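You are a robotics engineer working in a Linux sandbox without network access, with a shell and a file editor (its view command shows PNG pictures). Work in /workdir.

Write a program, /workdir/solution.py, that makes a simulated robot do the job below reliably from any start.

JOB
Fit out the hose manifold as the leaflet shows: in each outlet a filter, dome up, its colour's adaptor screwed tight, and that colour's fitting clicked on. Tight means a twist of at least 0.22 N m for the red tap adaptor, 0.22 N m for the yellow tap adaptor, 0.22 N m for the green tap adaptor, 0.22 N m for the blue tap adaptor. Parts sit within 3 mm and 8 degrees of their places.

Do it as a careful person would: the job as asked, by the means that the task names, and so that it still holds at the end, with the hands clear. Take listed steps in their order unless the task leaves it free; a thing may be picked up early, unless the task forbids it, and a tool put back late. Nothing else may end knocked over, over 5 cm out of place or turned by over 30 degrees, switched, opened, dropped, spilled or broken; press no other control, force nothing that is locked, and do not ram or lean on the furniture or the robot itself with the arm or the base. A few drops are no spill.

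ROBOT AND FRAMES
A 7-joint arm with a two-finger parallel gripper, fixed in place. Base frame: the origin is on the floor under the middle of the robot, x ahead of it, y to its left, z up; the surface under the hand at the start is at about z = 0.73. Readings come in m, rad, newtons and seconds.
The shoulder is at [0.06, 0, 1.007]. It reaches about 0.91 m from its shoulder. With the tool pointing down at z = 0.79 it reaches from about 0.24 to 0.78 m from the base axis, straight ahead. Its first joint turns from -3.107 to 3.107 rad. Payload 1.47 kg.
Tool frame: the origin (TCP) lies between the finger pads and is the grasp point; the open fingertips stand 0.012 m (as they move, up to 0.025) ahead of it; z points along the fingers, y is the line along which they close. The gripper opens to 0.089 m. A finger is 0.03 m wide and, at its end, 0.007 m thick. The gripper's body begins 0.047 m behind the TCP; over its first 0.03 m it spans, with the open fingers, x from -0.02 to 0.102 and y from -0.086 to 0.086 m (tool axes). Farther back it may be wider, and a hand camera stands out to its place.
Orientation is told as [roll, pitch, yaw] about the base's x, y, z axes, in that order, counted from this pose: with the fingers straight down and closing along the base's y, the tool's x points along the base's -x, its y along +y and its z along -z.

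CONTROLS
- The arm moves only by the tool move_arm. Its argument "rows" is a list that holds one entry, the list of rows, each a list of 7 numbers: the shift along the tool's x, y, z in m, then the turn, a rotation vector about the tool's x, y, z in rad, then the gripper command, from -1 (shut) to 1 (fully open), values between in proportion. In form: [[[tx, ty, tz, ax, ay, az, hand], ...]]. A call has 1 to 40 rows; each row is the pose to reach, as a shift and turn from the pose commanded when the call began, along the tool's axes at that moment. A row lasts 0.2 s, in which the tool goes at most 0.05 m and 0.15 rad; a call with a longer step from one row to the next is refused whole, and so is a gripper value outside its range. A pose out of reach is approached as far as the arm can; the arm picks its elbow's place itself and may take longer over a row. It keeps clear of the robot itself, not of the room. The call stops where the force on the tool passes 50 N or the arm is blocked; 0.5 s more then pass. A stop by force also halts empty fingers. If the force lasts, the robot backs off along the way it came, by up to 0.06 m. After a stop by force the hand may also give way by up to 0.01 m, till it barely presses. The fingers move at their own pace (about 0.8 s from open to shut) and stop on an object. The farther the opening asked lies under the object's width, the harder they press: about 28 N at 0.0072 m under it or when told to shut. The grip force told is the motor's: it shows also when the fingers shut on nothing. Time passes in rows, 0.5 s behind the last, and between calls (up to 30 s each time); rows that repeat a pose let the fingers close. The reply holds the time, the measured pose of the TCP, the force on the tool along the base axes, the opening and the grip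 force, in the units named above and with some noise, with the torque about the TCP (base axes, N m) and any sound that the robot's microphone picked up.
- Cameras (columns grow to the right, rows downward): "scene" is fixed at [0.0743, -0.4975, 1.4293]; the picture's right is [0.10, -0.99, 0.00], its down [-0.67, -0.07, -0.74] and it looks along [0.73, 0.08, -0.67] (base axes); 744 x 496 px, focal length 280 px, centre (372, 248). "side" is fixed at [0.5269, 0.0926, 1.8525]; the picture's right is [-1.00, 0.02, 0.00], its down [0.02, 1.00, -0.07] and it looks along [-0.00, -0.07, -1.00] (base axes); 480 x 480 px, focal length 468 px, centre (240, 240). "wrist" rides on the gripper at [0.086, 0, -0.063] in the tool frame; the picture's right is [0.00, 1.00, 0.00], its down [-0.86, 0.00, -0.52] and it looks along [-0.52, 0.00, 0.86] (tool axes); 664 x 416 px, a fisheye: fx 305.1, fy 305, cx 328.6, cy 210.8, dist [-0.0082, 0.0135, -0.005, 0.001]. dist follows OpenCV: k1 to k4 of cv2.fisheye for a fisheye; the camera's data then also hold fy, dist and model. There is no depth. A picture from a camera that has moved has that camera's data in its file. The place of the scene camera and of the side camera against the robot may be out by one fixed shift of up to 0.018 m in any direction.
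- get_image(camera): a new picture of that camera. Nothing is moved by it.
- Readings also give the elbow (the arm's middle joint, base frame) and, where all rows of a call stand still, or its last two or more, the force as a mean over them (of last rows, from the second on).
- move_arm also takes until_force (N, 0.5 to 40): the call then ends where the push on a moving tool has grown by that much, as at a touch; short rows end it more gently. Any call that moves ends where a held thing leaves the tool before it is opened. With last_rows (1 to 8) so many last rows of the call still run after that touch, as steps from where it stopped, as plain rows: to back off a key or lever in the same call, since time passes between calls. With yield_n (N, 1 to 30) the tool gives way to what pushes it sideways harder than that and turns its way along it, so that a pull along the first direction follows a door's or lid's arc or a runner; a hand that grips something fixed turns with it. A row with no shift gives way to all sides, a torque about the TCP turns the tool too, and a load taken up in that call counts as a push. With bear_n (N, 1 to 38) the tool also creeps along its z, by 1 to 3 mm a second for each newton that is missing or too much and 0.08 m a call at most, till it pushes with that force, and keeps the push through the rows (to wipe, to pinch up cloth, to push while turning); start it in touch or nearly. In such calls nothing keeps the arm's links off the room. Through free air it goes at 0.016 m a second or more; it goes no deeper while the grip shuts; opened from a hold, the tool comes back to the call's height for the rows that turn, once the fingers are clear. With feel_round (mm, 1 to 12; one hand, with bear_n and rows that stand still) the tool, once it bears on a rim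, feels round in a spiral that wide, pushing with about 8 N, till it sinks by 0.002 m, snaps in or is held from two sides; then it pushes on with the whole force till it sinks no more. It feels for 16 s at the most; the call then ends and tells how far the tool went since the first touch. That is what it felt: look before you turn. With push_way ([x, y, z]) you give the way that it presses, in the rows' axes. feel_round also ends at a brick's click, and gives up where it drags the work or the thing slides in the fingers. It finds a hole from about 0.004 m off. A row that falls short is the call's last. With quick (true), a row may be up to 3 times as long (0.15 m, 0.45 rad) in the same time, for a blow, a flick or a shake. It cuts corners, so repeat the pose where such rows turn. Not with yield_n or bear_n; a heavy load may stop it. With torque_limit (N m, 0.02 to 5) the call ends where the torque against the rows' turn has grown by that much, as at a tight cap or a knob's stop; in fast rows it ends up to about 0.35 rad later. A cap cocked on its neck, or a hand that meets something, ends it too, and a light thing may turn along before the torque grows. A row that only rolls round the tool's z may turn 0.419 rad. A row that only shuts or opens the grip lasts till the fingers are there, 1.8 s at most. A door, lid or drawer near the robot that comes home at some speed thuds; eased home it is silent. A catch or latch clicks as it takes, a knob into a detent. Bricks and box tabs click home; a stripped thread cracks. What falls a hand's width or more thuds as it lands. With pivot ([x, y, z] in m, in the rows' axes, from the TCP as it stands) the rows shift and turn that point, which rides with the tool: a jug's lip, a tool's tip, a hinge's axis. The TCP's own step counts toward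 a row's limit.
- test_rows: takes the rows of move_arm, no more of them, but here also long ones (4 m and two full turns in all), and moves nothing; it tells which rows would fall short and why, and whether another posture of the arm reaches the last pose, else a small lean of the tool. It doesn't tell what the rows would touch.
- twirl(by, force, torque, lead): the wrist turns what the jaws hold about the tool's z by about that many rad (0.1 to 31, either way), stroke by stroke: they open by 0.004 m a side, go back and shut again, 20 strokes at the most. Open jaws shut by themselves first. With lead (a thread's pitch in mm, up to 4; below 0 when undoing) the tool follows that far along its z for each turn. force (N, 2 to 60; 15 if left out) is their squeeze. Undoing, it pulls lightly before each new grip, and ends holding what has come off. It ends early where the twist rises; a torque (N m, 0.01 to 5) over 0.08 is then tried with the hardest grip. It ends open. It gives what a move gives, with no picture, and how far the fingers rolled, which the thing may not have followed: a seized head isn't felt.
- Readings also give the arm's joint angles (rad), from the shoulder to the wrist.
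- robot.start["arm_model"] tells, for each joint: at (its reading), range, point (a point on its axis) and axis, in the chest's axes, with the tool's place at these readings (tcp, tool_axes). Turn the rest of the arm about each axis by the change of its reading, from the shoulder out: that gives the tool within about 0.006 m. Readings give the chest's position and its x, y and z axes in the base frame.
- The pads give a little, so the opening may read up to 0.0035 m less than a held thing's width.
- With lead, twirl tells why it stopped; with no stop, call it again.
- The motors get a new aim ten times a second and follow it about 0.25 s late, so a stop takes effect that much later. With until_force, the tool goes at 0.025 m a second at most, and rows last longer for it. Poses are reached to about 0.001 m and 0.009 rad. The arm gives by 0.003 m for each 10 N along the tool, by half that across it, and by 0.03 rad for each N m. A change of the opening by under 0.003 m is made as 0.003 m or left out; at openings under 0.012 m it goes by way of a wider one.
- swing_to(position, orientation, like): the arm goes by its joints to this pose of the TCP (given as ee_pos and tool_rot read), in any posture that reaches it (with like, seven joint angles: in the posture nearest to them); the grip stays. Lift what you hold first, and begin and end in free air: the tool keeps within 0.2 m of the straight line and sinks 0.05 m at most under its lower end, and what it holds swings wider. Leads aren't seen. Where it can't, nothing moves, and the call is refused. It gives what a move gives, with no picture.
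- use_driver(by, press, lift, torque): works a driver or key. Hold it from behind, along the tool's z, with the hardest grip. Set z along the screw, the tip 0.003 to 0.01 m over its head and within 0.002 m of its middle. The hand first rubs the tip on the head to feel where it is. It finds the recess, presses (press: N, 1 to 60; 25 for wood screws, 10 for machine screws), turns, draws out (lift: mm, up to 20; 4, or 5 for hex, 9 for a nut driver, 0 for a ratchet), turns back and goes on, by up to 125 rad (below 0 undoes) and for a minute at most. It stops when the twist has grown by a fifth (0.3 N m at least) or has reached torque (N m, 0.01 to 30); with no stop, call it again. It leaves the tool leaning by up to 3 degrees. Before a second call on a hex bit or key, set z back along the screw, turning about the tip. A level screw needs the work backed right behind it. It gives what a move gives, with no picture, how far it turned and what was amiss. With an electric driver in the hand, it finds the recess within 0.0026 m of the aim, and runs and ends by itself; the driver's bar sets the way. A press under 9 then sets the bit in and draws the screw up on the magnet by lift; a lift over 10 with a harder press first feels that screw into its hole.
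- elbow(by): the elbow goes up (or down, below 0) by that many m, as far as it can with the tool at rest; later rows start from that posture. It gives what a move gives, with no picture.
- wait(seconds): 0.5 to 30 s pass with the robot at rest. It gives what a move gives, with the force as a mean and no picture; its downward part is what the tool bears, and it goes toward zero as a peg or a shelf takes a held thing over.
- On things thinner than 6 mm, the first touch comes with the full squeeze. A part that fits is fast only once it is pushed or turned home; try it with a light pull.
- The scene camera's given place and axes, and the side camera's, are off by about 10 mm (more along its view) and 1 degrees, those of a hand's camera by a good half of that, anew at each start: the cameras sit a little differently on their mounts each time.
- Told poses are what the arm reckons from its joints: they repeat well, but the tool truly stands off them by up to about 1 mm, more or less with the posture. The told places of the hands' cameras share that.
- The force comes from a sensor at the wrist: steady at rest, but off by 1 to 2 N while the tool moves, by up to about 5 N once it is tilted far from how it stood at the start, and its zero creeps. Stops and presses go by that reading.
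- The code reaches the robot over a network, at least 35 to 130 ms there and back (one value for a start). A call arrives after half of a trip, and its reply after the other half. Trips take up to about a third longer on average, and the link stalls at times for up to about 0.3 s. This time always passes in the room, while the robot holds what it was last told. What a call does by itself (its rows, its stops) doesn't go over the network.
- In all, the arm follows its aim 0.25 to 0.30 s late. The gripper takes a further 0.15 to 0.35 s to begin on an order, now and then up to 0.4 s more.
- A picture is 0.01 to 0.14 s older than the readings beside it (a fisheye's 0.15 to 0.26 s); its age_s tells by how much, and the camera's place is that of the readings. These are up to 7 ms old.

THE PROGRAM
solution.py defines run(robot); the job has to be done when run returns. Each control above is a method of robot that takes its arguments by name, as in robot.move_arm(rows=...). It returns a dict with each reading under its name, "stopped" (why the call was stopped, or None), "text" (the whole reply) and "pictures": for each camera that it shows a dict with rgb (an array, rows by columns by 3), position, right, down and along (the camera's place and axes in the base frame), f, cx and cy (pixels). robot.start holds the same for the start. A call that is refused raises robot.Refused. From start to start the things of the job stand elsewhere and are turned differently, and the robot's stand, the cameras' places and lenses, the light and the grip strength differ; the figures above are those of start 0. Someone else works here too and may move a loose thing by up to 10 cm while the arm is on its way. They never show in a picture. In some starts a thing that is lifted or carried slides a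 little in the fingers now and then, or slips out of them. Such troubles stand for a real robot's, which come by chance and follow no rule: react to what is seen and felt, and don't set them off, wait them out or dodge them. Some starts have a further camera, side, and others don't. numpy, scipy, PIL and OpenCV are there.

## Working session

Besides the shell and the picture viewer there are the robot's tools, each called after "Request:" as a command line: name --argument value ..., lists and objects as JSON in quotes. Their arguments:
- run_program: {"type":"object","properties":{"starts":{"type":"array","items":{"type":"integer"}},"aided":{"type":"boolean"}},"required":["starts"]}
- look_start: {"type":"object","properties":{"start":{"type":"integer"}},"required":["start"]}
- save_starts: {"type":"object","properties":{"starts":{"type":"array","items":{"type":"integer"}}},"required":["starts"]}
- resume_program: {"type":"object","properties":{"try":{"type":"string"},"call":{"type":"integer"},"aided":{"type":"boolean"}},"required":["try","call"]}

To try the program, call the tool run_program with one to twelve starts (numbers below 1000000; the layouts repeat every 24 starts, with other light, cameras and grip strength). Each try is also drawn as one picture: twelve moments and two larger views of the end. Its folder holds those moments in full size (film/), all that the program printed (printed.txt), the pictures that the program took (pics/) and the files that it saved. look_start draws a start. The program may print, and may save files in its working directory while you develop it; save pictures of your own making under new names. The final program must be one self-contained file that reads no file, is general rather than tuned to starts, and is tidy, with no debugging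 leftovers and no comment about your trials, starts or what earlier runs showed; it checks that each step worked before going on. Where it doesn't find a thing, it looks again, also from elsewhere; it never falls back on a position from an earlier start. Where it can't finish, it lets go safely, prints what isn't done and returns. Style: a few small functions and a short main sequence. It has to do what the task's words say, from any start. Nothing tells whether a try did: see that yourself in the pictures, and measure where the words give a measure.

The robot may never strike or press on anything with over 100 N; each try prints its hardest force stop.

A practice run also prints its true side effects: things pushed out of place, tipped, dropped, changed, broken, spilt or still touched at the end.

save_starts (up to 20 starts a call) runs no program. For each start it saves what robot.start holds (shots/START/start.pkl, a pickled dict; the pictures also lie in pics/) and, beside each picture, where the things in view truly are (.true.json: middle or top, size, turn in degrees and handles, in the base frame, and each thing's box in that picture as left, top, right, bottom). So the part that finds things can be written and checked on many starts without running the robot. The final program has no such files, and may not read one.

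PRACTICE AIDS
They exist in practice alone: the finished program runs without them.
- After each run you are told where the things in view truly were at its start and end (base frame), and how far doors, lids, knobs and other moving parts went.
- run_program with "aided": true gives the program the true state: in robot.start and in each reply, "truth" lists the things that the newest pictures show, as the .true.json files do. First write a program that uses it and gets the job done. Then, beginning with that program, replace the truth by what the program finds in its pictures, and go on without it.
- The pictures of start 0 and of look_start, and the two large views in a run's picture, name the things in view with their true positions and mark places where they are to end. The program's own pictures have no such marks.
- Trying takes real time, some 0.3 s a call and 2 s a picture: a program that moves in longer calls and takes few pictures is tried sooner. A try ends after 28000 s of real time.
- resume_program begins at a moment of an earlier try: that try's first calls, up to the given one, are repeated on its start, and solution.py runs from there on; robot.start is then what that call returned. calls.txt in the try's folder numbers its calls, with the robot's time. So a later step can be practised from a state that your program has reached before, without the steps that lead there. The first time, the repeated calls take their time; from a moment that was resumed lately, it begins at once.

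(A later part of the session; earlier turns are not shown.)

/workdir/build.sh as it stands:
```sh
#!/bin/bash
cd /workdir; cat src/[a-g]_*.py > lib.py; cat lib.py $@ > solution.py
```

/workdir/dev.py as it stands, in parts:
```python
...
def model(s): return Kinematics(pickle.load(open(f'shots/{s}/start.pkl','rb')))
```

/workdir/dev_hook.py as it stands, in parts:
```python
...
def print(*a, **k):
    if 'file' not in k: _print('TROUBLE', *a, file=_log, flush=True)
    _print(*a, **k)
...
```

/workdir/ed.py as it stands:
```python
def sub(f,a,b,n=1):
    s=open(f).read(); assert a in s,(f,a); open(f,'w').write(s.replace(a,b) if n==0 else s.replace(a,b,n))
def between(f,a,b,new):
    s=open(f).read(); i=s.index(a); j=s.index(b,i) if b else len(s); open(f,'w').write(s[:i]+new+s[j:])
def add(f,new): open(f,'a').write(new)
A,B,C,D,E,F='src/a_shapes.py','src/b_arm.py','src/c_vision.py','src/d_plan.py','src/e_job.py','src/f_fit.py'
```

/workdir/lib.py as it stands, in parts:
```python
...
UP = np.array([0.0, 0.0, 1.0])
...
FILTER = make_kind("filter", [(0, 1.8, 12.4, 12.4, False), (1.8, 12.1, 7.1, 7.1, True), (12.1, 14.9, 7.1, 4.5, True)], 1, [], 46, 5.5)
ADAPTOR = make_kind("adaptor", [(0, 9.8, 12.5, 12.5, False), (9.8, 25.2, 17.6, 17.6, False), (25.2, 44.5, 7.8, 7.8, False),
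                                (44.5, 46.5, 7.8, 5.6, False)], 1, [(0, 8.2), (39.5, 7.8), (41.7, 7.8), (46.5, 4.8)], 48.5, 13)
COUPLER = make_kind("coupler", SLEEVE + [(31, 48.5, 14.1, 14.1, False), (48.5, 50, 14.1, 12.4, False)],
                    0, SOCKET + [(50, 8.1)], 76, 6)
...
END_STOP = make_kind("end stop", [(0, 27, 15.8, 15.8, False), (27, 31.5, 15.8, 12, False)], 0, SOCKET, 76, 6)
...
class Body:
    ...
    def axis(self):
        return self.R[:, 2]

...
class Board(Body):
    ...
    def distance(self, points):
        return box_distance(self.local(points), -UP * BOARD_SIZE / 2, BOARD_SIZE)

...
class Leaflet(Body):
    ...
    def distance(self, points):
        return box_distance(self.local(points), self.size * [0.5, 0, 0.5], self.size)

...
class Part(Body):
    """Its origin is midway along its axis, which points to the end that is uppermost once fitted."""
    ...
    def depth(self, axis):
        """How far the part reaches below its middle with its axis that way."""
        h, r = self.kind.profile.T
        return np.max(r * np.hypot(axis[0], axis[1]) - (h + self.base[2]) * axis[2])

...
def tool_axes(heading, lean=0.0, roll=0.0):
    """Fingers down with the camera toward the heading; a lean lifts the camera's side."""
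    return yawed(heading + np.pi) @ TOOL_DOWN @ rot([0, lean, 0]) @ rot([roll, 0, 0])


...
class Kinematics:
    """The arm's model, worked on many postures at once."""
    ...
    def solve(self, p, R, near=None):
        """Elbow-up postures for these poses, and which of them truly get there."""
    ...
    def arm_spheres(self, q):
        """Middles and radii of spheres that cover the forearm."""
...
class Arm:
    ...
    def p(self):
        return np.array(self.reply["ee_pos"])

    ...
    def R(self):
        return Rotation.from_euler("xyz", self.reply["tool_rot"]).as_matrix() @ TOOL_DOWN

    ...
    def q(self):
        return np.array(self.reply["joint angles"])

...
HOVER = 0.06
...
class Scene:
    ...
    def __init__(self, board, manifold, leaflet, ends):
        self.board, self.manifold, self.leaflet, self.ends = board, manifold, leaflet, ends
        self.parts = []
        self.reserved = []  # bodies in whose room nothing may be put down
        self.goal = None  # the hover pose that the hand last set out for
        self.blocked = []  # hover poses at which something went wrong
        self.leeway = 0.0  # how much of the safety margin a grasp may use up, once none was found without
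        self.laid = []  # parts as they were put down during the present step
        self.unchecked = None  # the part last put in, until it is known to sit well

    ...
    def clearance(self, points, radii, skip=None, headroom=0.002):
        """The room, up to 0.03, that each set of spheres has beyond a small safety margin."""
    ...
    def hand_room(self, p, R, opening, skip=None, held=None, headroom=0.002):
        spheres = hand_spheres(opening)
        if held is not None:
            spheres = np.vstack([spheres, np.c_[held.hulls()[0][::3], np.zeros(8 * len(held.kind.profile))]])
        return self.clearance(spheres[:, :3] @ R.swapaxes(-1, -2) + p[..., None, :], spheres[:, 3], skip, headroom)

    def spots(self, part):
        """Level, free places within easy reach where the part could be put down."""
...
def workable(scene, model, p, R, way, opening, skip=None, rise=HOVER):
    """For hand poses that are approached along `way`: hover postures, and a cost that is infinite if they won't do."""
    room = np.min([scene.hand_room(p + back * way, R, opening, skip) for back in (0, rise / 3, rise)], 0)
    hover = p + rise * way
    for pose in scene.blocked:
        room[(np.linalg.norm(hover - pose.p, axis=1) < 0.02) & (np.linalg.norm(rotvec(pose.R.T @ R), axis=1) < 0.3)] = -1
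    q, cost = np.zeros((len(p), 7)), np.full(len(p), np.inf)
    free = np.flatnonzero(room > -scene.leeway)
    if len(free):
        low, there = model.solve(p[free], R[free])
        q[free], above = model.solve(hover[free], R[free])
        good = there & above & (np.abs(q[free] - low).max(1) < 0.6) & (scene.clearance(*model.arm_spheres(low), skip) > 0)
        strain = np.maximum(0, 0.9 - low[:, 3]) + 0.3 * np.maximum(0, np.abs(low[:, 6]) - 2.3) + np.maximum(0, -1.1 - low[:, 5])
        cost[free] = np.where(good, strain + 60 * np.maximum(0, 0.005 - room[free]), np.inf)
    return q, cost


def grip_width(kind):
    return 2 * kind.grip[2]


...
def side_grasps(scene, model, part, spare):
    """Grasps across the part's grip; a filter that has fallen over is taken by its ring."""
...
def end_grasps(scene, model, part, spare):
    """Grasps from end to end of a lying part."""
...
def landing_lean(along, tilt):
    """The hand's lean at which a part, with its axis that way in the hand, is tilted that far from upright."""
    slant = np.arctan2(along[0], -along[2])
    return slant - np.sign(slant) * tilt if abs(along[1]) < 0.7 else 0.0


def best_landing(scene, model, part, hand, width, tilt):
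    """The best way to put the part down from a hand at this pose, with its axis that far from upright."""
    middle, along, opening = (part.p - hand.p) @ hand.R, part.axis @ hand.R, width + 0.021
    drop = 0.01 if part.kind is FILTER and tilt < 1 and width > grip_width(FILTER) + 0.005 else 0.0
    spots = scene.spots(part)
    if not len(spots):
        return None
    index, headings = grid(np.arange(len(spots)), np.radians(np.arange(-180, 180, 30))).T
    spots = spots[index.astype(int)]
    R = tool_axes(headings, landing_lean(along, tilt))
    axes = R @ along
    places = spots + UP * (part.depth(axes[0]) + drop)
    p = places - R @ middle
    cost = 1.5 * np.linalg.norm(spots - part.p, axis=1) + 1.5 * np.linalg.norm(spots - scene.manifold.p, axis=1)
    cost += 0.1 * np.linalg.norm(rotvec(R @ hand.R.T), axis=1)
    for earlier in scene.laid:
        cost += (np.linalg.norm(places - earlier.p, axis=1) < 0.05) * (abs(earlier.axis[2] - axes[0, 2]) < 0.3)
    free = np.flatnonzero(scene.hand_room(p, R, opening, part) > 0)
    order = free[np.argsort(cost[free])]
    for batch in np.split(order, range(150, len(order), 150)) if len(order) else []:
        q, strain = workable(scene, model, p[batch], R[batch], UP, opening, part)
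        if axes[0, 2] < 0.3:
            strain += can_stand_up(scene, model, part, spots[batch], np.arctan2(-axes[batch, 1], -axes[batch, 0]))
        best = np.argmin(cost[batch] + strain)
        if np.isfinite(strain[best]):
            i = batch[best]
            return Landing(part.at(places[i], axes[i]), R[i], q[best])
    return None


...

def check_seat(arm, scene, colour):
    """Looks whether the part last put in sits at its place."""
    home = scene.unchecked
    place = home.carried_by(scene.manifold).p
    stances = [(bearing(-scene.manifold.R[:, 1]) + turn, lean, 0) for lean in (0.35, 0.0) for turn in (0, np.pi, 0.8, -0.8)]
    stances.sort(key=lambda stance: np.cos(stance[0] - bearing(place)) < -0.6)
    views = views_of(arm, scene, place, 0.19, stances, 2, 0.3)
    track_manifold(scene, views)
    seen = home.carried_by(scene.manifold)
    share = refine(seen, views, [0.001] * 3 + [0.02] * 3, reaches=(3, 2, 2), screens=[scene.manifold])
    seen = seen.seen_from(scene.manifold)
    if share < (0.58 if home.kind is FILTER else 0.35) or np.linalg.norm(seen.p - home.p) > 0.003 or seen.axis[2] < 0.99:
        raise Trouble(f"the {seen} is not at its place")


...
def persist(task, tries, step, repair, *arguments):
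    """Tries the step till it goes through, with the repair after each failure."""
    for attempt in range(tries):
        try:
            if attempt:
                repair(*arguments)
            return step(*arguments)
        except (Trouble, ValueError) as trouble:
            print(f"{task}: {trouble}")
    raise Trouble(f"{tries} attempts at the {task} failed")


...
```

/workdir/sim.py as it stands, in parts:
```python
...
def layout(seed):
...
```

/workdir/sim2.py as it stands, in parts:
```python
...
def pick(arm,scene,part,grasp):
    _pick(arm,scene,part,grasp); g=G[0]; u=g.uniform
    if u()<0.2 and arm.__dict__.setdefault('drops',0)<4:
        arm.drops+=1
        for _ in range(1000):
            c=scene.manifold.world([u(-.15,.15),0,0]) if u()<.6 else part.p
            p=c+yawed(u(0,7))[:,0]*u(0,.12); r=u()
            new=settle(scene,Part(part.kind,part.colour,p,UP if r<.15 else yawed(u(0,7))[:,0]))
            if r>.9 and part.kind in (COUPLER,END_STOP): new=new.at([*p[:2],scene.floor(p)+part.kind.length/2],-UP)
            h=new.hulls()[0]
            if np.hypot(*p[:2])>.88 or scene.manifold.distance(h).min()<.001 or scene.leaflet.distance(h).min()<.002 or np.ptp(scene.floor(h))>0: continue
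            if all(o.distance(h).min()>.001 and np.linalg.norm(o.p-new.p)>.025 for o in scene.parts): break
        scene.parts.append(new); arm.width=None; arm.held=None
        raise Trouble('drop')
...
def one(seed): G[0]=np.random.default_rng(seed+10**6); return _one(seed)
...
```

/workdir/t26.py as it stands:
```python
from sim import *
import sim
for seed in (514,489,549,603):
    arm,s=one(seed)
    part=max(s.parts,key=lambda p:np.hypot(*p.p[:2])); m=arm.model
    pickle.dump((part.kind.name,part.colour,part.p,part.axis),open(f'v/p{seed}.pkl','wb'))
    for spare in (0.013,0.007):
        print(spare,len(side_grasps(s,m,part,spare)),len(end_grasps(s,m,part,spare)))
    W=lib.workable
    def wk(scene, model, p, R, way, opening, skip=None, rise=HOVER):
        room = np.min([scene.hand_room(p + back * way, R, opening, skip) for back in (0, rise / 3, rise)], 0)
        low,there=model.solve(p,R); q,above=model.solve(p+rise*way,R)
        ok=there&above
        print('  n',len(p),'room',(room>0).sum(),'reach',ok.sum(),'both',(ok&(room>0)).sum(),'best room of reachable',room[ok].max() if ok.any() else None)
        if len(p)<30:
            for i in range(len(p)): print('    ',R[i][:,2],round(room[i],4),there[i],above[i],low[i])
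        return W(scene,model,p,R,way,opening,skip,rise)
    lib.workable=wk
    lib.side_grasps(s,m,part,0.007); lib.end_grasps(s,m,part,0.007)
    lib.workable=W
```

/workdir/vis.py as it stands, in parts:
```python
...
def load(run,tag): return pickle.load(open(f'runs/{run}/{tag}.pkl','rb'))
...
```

View /workdir/v/sim.png

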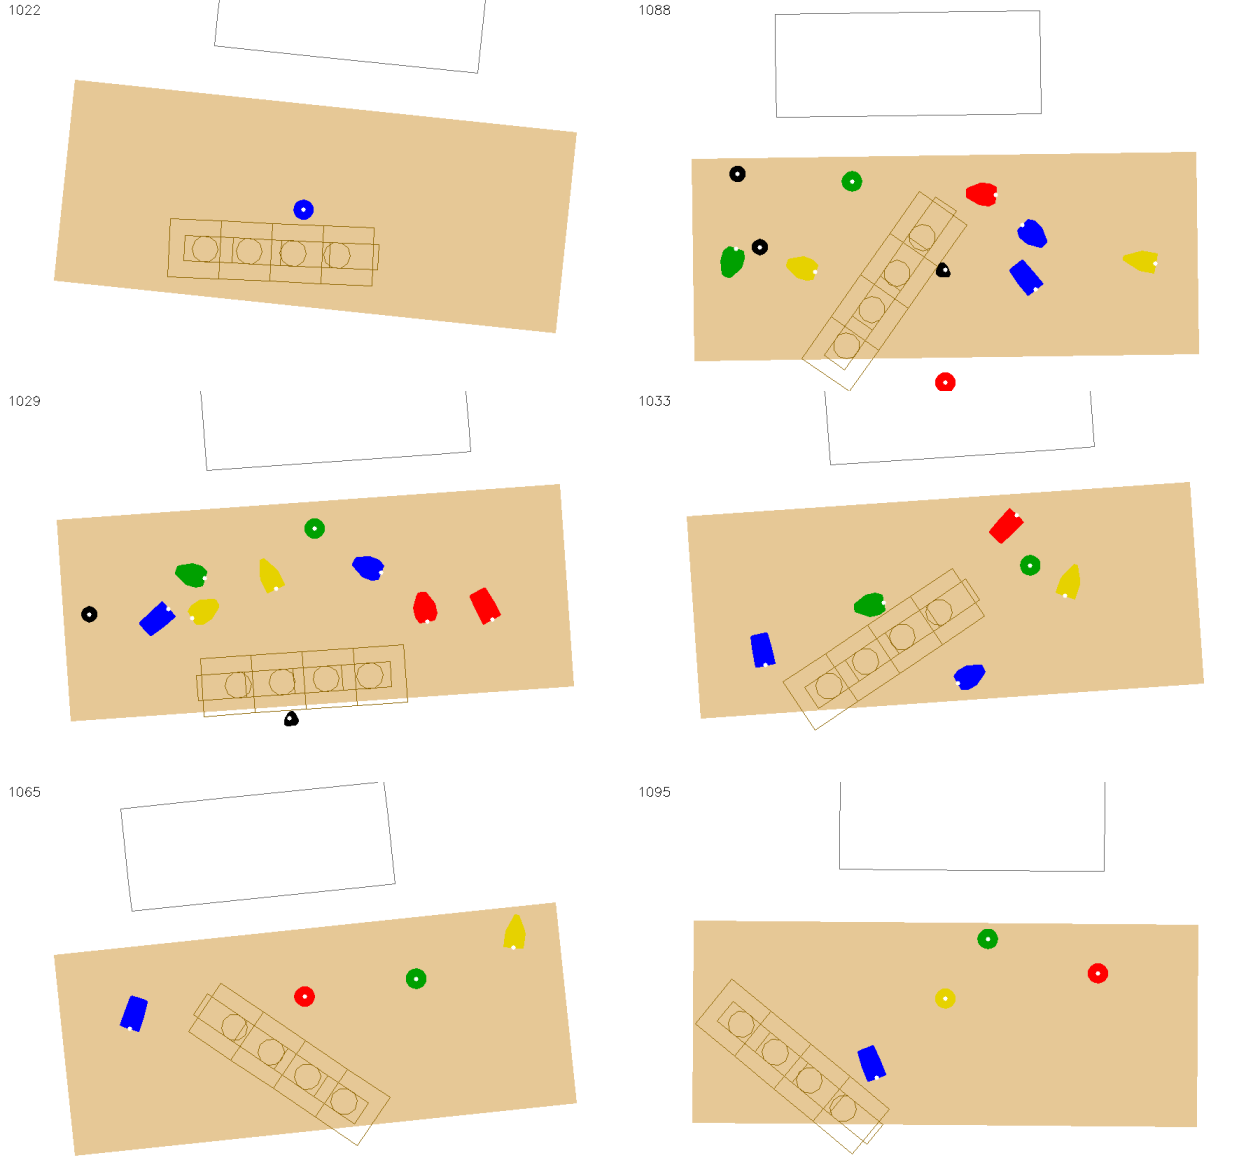

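```bash
cd /workdir && cat > t27.py <<'E'
from sim2 import *
for seed in (1095,1065,1022):
    arm,s=one(seed); m=arm.model
    part=[p for p in s.parts if p.axis[2]<-.9][0]; s.leeway=0
    opts=sorted(side_grasps(s,m,part,0.013),key=lambda o:o[0]); print(len(opts))
    seen=set()
    for c,g in opts:
        lean=round(landing_lean(part.axis@g.R,np.pi/2),2)
        if lean in seen: continue
        seen.add(lean)
        l=best_landing(s,m,part,g,g.width,np.pi/2)
        print(round(c,2),g.R[:,2],g.R[:,1],lean,(part.p-g.p)@g.R,l and l.part.p)
E
OMP_NUM_THREADS=1 python3 t27.py | cut -c1-170;  cat sim_a.txt sim_b.txt | grep FAIL | cut -c1-200; cat sim_a.txt sim_b.txt | wc -l
```

```text
1095 FAIL 8 relays 20 looks 160 26 s ['no move for red coupler [ 0.667 -0.238  0.767] [ 0. -0. -1.]', 'coupler/red: no way to take the red coupler', '10 attempts at the c
151
0.02 [ 0.     0.259 -0.966] [ 1. -0.  0.] -1.31 [-0.003 -0.     0.017] None
0.02 [-0.    -0.259 -0.966] [ 1. -0.  0.] 1.31 [ 0.003 -0.     0.017] None
0.07 [ 0.087  0.492 -0.866] [ 0.985 -0.174  0.   ] -1.05 [-0.007 -0.     0.016] None
0.07 [ 0.087  0.492 -0.866] [-0.985  0.174 -0.   ] 1.05 [0.007 0.    0.016] None
0.15 [ 0.242  0.664 -0.707] [ 0.94  -0.342  0.   ] -0.79 [-0.009 -0.     0.014] None
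0.25 [ 0.433  0.75  -0.5  ] [ 0.866 -0.5    0.   ] -0.52 [-0.011 -0.     0.011] None
0.34 [ 0.242  0.664 -0.707] [-0.94   0.342 -0.   ] 0.79 [0.009 0.    0.014] None
1065 FAIL 8 relays 21 looks 152 22 s ['no move for yellow adaptor [ 0.544 -0.039  0.76 ] [-0.821 -0.57   0.   ]', 'no move for red coupler [0.63  0.181 0.767] [ 0. -0. -1
112
0.02 [ 0.     0.259 -0.966] [ 1. -0.  0.] -1.31 [-0.003  0.     0.017] None
0.02 [ 0.     0.259 -0.966] [-1.  0. -0.] 1.31 [ 0.003 -0.     0.017] None
0.07 [ 0.     0.5   -0.866] [ 1. -0.  0.] -1.05 [-0.007  0.     0.016] None
0.07 [ 0.     0.5   -0.866] [-1.  0. -0.] 1.05 [ 0.007 -0.     0.016] None
0.15 [ 0.     0.707 -0.707] [ 1. -0.  0.] -0.79 [-0.009  0.     0.014] None
0.25 [-0.433  0.75  -0.5  ] [ 0.866  0.5   -0.   ] -0.52 [-0.011  0.     0.011] None
0.34 [-0.123  0.696 -0.707] [-0.985 -0.174  0.   ] 0.79 [ 0.009 -0.     0.014] None
1022 FAIL 11 relays 21 looks 161 22 s ['1 views of blue coupler [0.637 0.106 0.767]', 'no move for blue coupler [0.637 0.106 0.767] [ 0. -0. -1.]', 'coupler/blue: no way 
17
0.02 [-0.259  0.    -0.966] [-0. -1.  0.] 1.31 [ 0.003 -0.     0.017] None
0.09 [-0.433  0.25  -0.866] [-0.5   -0.866  0.   ] 1.05 [0.006 0.    0.016] None
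0.19 [-0.433  0.25  -0.866] [ 0.5    0.866 -0.   ] -1.05 [-0.006 -0.     0.016] None
1022 FAIL 11 relays 21 looks 161 16 s ['1 views of blue coupler [0.637 0.106 0.767]', 'no move for blue coupler [0.637 0.106 0.767] [ 0. -0. -1.]', 'coupler/blue: no way to take the blue coupler', '10
1088 FAIL 1 relays 13 looks 78 6 s ['no move for filter [0.539 0.177 0.75 ] [-0.419  0.782 -0.461]', 'filter/yellow: no way to take the filter', '10 attempts at the filter/yellow failed']
1029 FAIL 2 relays 9 looks 64 4 s ['no move for filter [ 0.448 -0.04   0.738] [-0.424 -0.78  -0.461]', 'filter/green: no way to take the filter', '10 attempts at the filter/green failed']
1033 FAIL 6 relays 19 looks 130 11 s ['no move for green adaptor [0.63  0.307 0.76 ] [-0.186  0.983  0.   ]', 'adaptor/green: no way to take the green adaptor', 'no move for green adaptor [0.63  0.307
1065 FAIL 8 relays 21 looks 152 17 s ['no move for yellow adaptor [ 0.544 -0.039  0.76 ] [-0.821 -0.57   0.   ]', 'no move for red coupler [0.63  0.181 0.767] [ 0. -0. -1.]', 'coupler/red: no way to t
1095 FAIL 8 relays 20 looks 160 17 s ['no move for red coupler [ 0.667 -0.238  0.767] [ 0. -0. -1.]', 'coupler/red: no way to take the red coupler', '10 attempts at the coupler/red failed']
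1117 FAIL 8 relays 17 looks 142 22 s ['no move for red coupler [ 0.738 -0.364  0.767] [ 0. -0. -1.]', 'coupler/red: no way to take the red coupler', '10 attempts at the coupler/red failed']
140
```

```bash
cd /workdir && pkill -f sim2.py; cat > e.py <<'E'
from ed import *
sub(D,"free = np.flatnonzero(scene.hand_room(p, R, opening, part) > 0)","free = np.flatnonzero(scene.hand_room(p, R, opening, part) > -scene.leeway)")
sub(D,"# how much of the safety margin a grasp may use up, once none was found without","# how much of the safety margin the fingers may use up, once no way was found without")
E
python3 e.py; ./build.sh dev_hook.py; export OMP_NUM_THREADS=1 OPENBLAS_NUM_THREADS=1; for s in 1095 1065 1022 1117; do python3 sim2.py $s $((s+1)) | cut -c1-260; done
```

```text
1095 FAIL 8 relays 20 looks 160 18 s ['no move for red coupler [ 0.667 -0.238  0.767] [ 0. -0. -1.]', 'coupler/red: no way to take the red coupler', '10 attempts at the coupler/red failed']
1065 FAIL 8 relays 21 looks 152 16 s ['no move for yellow adaptor [ 0.544 -0.039  0.76 ] [-0.821 -0.57   0.   ]', 'no move for red coupler [0.63  0.181 0.767] [ 0. -0. -1.]', 'coupler/red: no way to take the red coupler', '10 attempts at the coupler/red failed
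1022 FAIL 11 relays 21 looks 161 15 s ['1 views of blue coupler [0.637 0.106 0.767]', 'no move for blue coupler [0.637 0.106 0.767] [ 0. -0. -1.]', 'coupler/blue: no way to take the blue coupler', '10 attempts at the coupler/blue failed']
1117 FAIL 8 relays 17 looks 142 13 s ['no move for red coupler [ 0.738 -0.364  0.767] [ 0. -0. -1.]', 'coupler/red: no way to take the red coupler', '10 attempts at the coupler/red failed']
```

```bash
cd /workdir && cat > t27.py <<'E'
from sim2 import *
s=layout(1095); m=Kinematics(pickle.load(open('shots/15/start.pkl','rb')))
s.parts=[]
for kind in (COUPLER,END_STOP,FILTER,ADAPTOR):
    part=Part(kind,'red',[0.667,-0.238,0.742+kind.length/2],-UP); s.parts=[part]
    opts=sorted(side_grasps(s,m,part,0.013),key=lambda o:o[0]); print(kind.name,len(opts))
    seen=set()
    for c,g in opts:
        along=part.axis@g.R; lean=round(landing_lean(along,np.pi/2),2)
        if lean in seen: continue
        seen.add(lean); R=tool_axes(0,lean); mid=(part.p-g.p)@g.R
        p=np.array([.6,-.2,.742+part.depth(R@along)])-R@mid
        print(round(c,2),lean,along,R@along,mid,s.hand_room(p,R,g.width+.021,part))
E
OMP_NUM_THREADS=1 python3 t27.py | cut -c1-170
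```

```text
coupler 151
0.02 -1.31 [-0.259 -0.     0.966] [-1.     0.     0.001] [-0.003  0.     0.017] -0.08064797278457927
0.02 1.31 [ 0.259 -0.     0.966] [ 1.    -0.     0.001] [0.003 0.    0.017] -0.024475380212653927
0.07 -1.05 [-0.5    0.     0.866] [-1.     0.     0.003] [-0.007  0.     0.016] -0.04227186009878979
0.07 1.05 [0.5   0.    0.866] [ 1.    -0.     0.003] [ 0.007 -0.     0.016] -0.007939603112122039
0.15 -0.79 [-0.707  0.     0.707] [-1.     0.     0.005] [-0.009  0.     0.014] -0.02113259129095066
0.25 -0.52 [-0.866  0.     0.5  ] [-1.     0.    -0.004] [-0.011  0.     0.011] -0.006972023229742096
0.34 0.79 [0.707 0.    0.707] [ 1.    -0.     0.005] [ 0.009 -0.     0.014] -0.006676197525524051
end stop 134
0.1 -1.31 [-0.259 -0.     0.966] [-1.     0.     0.001] [-0.001  0.     0.017] -0.07859235374979398
0.1 1.31 [ 0.259 -0.     0.966] [ 1.    -0.     0.001] [0.001 0.    0.017] -0.021798563975504157
0.21 -1.05 [-0.5    0.     0.866] [-1.     0.     0.003] [-0.001  0.     0.019] -0.036202957319983894
0.21 1.05 [0.5   0.    0.866] [ 1.    -0.     0.003] [ 0.001 -0.     0.019] -0.0019750592108608283
0.33 -0.79 [-0.707  0.     0.707] [-1.     0.     0.005] [-0.002  0.     0.02 ] -0.011180559103125185
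0.46 -0.52 [-0.866  0.     0.5  ] [-1.     0.    -0.004] [-0.004  0.     0.019] 0.0013832424430070284
filter 137
0.32 1.31 [ 0.259 -0.     0.966] [ 1.    -0.     0.001] [0.004 0.    0.023] -0.02345381388566023
0.32 -1.31 [-0.259 -0.     0.966] [-1.     0.     0.001] [-0.004 -0.     0.023] -0.08693823847066687
0.4 -1.05 [-0.5    0.     0.866] [-1.     0.     0.003] [-0.011 -0.     0.023] -0.04642001457973276
0.4 1.05 [0.5   0.    0.866] [ 1.    -0.     0.003] [0.011 0.    0.023] -0.007717078403376652
0.52 -0.79 [-0.707  0.     0.707] [-1.     0.     0.005] [-0.013 -0.     0.022] -0.019669527931359263
0.58 -0.52 [-0.866  0.     0.5  ] [-1.     0.    -0.004] [-0.014 -0.     0.018] -0.007754870574488858
adaptor 139
0.02 -1.31 [-0.259 -0.     0.966] [-1.     0.     0.001] [-0.001  0.     0.01 ] -0.07302158414784546
0.02 1.31 [ 0.259 -0.     0.966] [ 1.    -0.     0.001] [0.001 0.    0.01 ] -0.02264851661302268
0.16 -1.05 [-0.5    0.     0.866] [-1.     0.     0.003] [-0.003  0.     0.009] -0.04051672385681447
0.16 1.05 [0.5   0.    0.866] [ 1.    -0.     0.003] [ 0.003 -0.     0.009] -0.005974707703569891
0.25 -0.79 [-0.707  0.     0.707] [-1.     0.     0.005] [-0.004  0.     0.008] -0.01944026130886642
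0.27 -0.52 [-0.866  0.     0.5  ] [-1.     0.    -0.004] [-0.005  0.     0.007] -0.0067985707629825125
```

```bash
cd /workdir && cat > e.py <<'E'
from ed import *
sub(D,"free = np.flatnonzero(scene.hand_room(p, R, opening, part) > -scene.leeway)","free = np.flatnonzero(scene.hand_room(p, R, opening, part) > 0)")
sub(D,"""    drop = 0.01 if part.kind is FILTER and tilt < 1 and width > grip_width(FILTER) + 0.005 else 0.0
""","""    by_ring = part.kind is FILTER and width > grip_width(FILTER) + 0.005
    drop = 3 * scene.leeway if tilt > 1 else 0.01 * by_ring
""")
E
python3 e.py; ./build.sh dev_hook.py; export OMP_NUM_THREADS=1 OPENBLAS_NUM_THREADS=1; for s in 1095 1065 1022 1117; do python3 sim2.py $s $((s+1)) | cut -c1-260; done
sed -i 's/if r>.9 and part.kind in (COUPLER,END_STOP)/if r>.9/' sim2.py
(nohup python3 sim2.py 2000 2600 2 > sim_a.txt 2>&1 &) ; (nohup python3 sim2.py 2001 2600 2 > sim_b.txt 2>&1 &) ; sleep 480; cat sim_a.txt sim_b.txt | grep FAIL | cut -c1-330; cat sim_a.txt sim_b.txt | wc -l
```

```text
1095 OK relays 16 looks 164 12 s ['no move for red coupler [ 0.667 -0.238  0.767] [ 0. -0. -1.]', 'coupler/red: no way to take the red coupler']
1065 OK relays 20 looks 168 12 s ['no move for yellow adaptor [ 0.544 -0.039  0.76 ] [-0.821 -0.57   0.   ]', 'no move for red coupler [0.63  0.181 0.767] [ 0. -0. -1.]', 'coupler/red: no way to take the red coupler']
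1022 OK relays 16 looks 151 11 s ['1 views of blue coupler [0.637 0.106 0.767]', 'no move for blue coupler [0.637 0.106 0.767] [ 0. -0. -1.]', 'coupler/blue: no way to take the blue coupler']
1117 OK relays 15 looks 154 9 s ['no move for red coupler [ 0.738 -0.364  0.767] [ 0. -0. -1.]', 'coupler/red: no way to take the red coupler']
2036 FAIL 7 relays 17 looks 130 8 s ['no move for blue adaptor [0.408 0.142 0.748] [ 0.656 -0.755  0.   ]', 'adaptor/blue: no way to take the blue adaptor', 'no move for blue adaptor [0.408 0.142 0.748] [ 0.656 -0.755 -0.   ]', '10 attempts at the adaptor/blue failed']
2033 FAIL 9 relays 20 looks 155 10 s ['no move for yellow reducer [0.761 0.439 0.758] [ 0.096 -0.995  0.   ]', 'reducer/yellow: no way to take the yellow reducer', 'no move for yellow reducer [0.761 0.439 0.758] [ 0.096 -0.995 -0.   ]', '10 attempts at the reducer/yellow failed']
2073 FAIL 3 relays 11 looks 85 6 s ['no move for filter [ 0.48  -0.218  0.738] [-0.525 -0.715 -0.461]', 'filter/blue: no way to take the filter', '10 attempts at the filter/blue failed']
95
```

```bash
cd /workdir && sed -e 's/from sim import/from sim2 import/' -e 's/(514,489,549,603)/(2033,)/' t26.py > t28.py; OMP_NUM_THREADS=1 python3 t28.py | cut -c1-170;  cat sim_a.txt sim_b.txt | grep FAIL | cut -c1-130; cat sim_a.txt sim_b.txt | wc -l
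```

```text
2033 FAIL 9 relays 20 looks 155 15 s ['no move for yellow reducer [0.761 0.439 0.758] [ 0.096 -0.995  0.   ]', 'reducer/yellow: no way to take the yellow reducer', 'no mo
0.013 0 0
0.007 0 0
  n 90 room 61 reach 0 both 0 best room of reachable None
  n 24 room 23 reach 5 both 4 best room of reachable 0.0025269239451753984
     [ 0.562  0.054 -0.825] 0.0014 True True [ 0.643  1.321 -0.091  0.714 -0.371  0.617 -2.342]
     [ 0.433  0.042 -0.9  ] 0.0019 False False [ 0.62   1.533 -0.09   0.62  -0.159  0.957 -2.538]
     [ 0.294  0.028 -0.955] 0.0021 False False [ 0.602  1.535 -0.069  0.62  -0.073  1.192 -2.613]
     [ 0.149  0.014 -0.989] 0.0028 False False [ 0.58   1.589 -0.041  0.62  -0.027  1.555 -2.657]
     [-0. -0. -1.] 0.003 False False [ 0.524  1.909 -0.04   0.62   0.225  2.957 -2.464]
     [-0.149 -0.014 -0.989] 0.0028 False False [1.167 1.909 2.365 0.857 2.786 2.614 2.992]
     [-0.294 -0.028 -0.955] 0.0021 False False [ 0.7    1.369  2.904  0.62   2.904  1.864 -2.598]
     [-0.433 -0.042 -0.9  ] 0.0019 False False [ 0.708  1.183  2.904  0.62   2.904  1.853 -2.553]
     [-0.562 -0.054 -0.825] 0.0014 False False [-0.599  1.315  1.418  2.011  2.863 -0.342  1.423]
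     [-0.679 -0.065 -0.732] 0.0025 False False [ 0.107  1.508  1.268  0.682  2.753 -1.274  1.087]
     [-0.78  -0.075 -0.622] 0.0012 False False [ 0.043  1.576  1.329  0.789  2.764 -1.279  1.201]
     [-0.863 -0.083 -0.498] 0.0015 False False [ 0.362  1.719  1.398  0.62   2.737 -1.538  1.072]
     [-0.562 -0.054 -0.825] 0.0014 False False [-0.599  1.315  1.418  2.011  2.863 -0.342 -1.719]
     [-0.433 -0.042 -0.9  ] 0.0019 False False [0.708 1.183 2.904 0.62  2.904 1.853 0.588]
     [-0.294 -0.028 -0.955] 0.0021 False False [0.7   1.369 2.904 0.62  2.904 1.864 0.543]
     [-0.149 -0.014 -0.989] 0.0028 False False [ 1.167  1.909  2.365  0.857  2.786  2.614 -0.15 ]
     [ 0.  0. -1.] 0.003 False False [ 0.524  1.909 -0.04   0.62   0.225  2.957  0.678]
     [ 0.149  0.014 -0.989] 0.0028 False False [ 0.58   1.589 -0.041  0.62  -0.027  1.555  0.485]
     [ 0.294  0.028 -0.955] 0.0021 False False [ 0.602  1.535 -0.069  0.62  -0.073  1.192  0.529]
     [ 0.433  0.042 -0.9  ] 0.0019 False False [ 0.62   1.533 -0.09   0.62  -0.159  0.957  0.603]
     [ 0.562  0.054 -0.825] 0.0014 True True [ 0.643  1.321 -0.091  0.714 -0.371  0.617  0.799]
     [ 0.679  0.065 -0.732] 0.0025 True True [ 0.691  1.239 -0.19   0.932 -0.584  0.391  1.07 ]
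     [ 0.78   0.075 -0.622] 0.0012 True True [ 0.774  1.229 -0.358  1.028 -0.861  0.245  1.462]
     [ 0.863  0.083 -0.498] -0.0223 True True [ 0.966  1.322 -0.734  1.074 -0.899  0.099  1.816]
2036 FAIL 7 relays 17 looks 130 8 s ['no move for blue adaptor [0.408 0.142 0.748] [ 0.656 -0.755  0.   ]', 'adaptor/blue: no way 
2033 FAIL 9 relays 20 looks 155 10 s ['no move for yellow reducer [0.761 0.439 0.758] [ 0.096 -0.995  0.   ]', 'reducer/yellow: no
2073 FAIL 3 relays 11 looks 85 6 s ['no move for filter [ 0.48  -0.218  0.738] [-0.525 -0.715 -0.461]', 'filter/blue: no way to ta
99
```

```bash
cd /workdir && cat > t29.py <<'E'
from sim2 import *
arm,s=one(2033); m=arm.model
part=max(s.parts,key=lambda p:np.hypot(*p.p[:2])); print(s.manifold.p,s.manifold.R[:,0],s.ends,s.leaflet.p)
W=lib.workable
def wk(scene, model, p, R, way, opening, skip=None, rise=HOVER):
    low,there=model.solve(p,R); q,above=model.solve(p+rise*way,R)
    for i in np.flatnonzero(there&above):
        c,r=model.arm_spheres(low[i:i+1])
        print(R[i][:,2],np.abs(q-low)[i].max(),scene.clearance(c,r,skip),scene.manifold.distance(c[0])-r, c[0][:,2])
    return W(scene,model,p,R,way,opening,skip,rise)
lib.workable=wk
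lib.end_grasps(s,m,part,0.007)
E
OMP_NUM_THREADS=1 python3 t29.py | cut -c1-200
```

```text
2033 FAIL 9 relays 20 looks 155 16 s ['no move for yellow reducer [0.761 0.439 0.758] [ 0.096 -0.995  0.   ]', 'reducer/yellow: no way to take the yellow reducer', 'no move for yellow reducer [0.761 0
[0.52  0.275 0.742] [-0.14 -0.99  0.  ] [-0.5  0.7] [0.863 0.023 0.73 ]
[ 0.562  0.054 -0.825] 0.21315251965348436 [-0.002] [0.053 0.001 0.02  0.071 0.116 0.188] [0.961 0.929 0.962 0.983 1.004 1.029]
[ 0.562  0.054 -0.825] 0.21315251965348536 [-0.002] [0.053 0.001 0.02  0.071 0.116 0.188] [0.961 0.929 0.962 0.983 1.004 1.029]
[ 0.679  0.065 -0.732] 0.19506603237287812 [-0.027] [ 0.042 -0.024  0.017  0.074  0.131  0.212] [0.952 0.904 0.953 0.985 1.016 1.054]
[ 0.78   0.075 -0.622] 0.20033219426020143 [-0.039] [ 0.034 -0.036  0.014  0.074  0.137  0.223] [0.948 0.886 0.945 0.981 1.016 1.059]
[ 0.863  0.083 -0.498] 0.30157877472340067 [-0.035] [ 0.019 -0.032  0.005  0.073  0.139  0.233] [0.942 0.874 0.935 0.968 1.001 1.041]
```

```bash
cd /workdir && cat sim_a.txt sim_b.txt | grep FAIL | cut -c1-130; cat sim_a.txt sim_b.txt | wc -l; pkill -f sim2.py; cat > e.py <<'E'
from ed import *
sub(D,"""        good = there & above & (np.abs(q[free] - low).max(1) < 0.6) & (scene.clearance(*model.arm_spheres(low), skip) > 0)
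""","""        good = there & above & (np.abs(q[free] - low).max(1) < 0.6)
        good &= scene.clearance(*model.arm_spheres(low), skip) > -scene.leeway
""")
sub(D,"# how much of the safety margin the fingers may use up, once no way was found without","# how much of the safety margin may be used up, once no way was found without")
sub(F,"except (Trouble, ValueError) as trouble:","except (Trouble, ValueError, IndexError, cv2.error) as trouble:")
E
python3 e.py; ./build.sh dev_hook.py; export OMP_NUM_THREADS=1 OPENBLAS_NUM_THREADS=1; python3 sim2.py 2033 2034 | cut -c1-100
python3 - <<'E'
import ast,re,collections
s=open('lib.py').read(); t=ast.parse(s)
names=set()
for n in ast.walk(t):
    if isinstance(n,(ast.FunctionDef,ast.ClassDef)): names.add(n.name)
    if isinstance(n,ast.Name) and isinstance(n.ctx,ast.Store): names.add(n.id)
    if isinstance(n,ast.Attribute) and isinstance(n.ctx,ast.Store): names.add(n.attr)
    if isinstance(n,ast.arg): names.add(n.arg)
print([n for n in names if len(re.findall(r'\b'+n+r'\b',s))<2])
for f in ast.walk(t):
    if isinstance(f,ast.FunctionDef):
        loads={n.id for n in ast.walk(f) if isinstance(n,ast.Name) and isinstance(n.ctx,ast.Load)}
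        st={n.id for n in ast.walk(f) if isinstance(n,ast.Name) and isinstance(n.ctx,ast.Store)}|{a.arg for a in f.args.args}
        if st-loads-{'_','self'}: print(f.name,st-loads-{'_','self'})
print(max(map(len,s.splitlines())), sorted(((f.end_lineno-f.lineno,f.name) for f in ast.walk(t) if isinstance(f,ast.FunctionDef)),reverse=True)[:6])
E
(nohup python3 sim.py 3000 3800 > sim_a.txt 2>&1 &)
```

```text
2036 FAIL 7 relays 17 looks 130 8 s ['no move for blue adaptor [0.408 0.142 0.748] [ 0.656 -0.755  0.   ]', 'adaptor/blue: no way 
2033 FAIL 9 relays 20 looks 155 10 s ['no move for yellow reducer [0.761 0.439 0.758] [ 0.096 -0.995  0.   ]', 'reducer/yellow: no
2073 FAIL 3 relays 11 looks 85 6 s ['no move for filter [ 0.48  -0.218  0.738] [-0.525 -0.715 -0.461]', 'filter/blue: no way to ta
110
2033 OK relays 17 looks 158 9 s ['no move for yellow reducer [0.761 0.439 0.758] [ 0.096 -0.995  0. 
['__str__']
check_seat {'colour'}
outline {'eye'}
140 [(28, 'best_landing'), (25, 'recognise'), (24, 'take_out'), (22, 'sight_held'), (22, 'place_in_outlet'), (21, 'solve_mount')]
```

```bash
cd /workdir && cat > e.py <<'E'
from ed import *
sub(F,"def check_seat(arm, scene, colour):","def check_seat(arm, scene):")
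sub(F,"        check_seat(arm, scene, colour)","        check_seat(arm, scene)")
E
python3 e.py; ./build.sh dev_hook.py; OMP_NUM_THREADS=1 python3 sim.py 1 2
```

```text
1 OK relays 10 looks 116 7 s []
```

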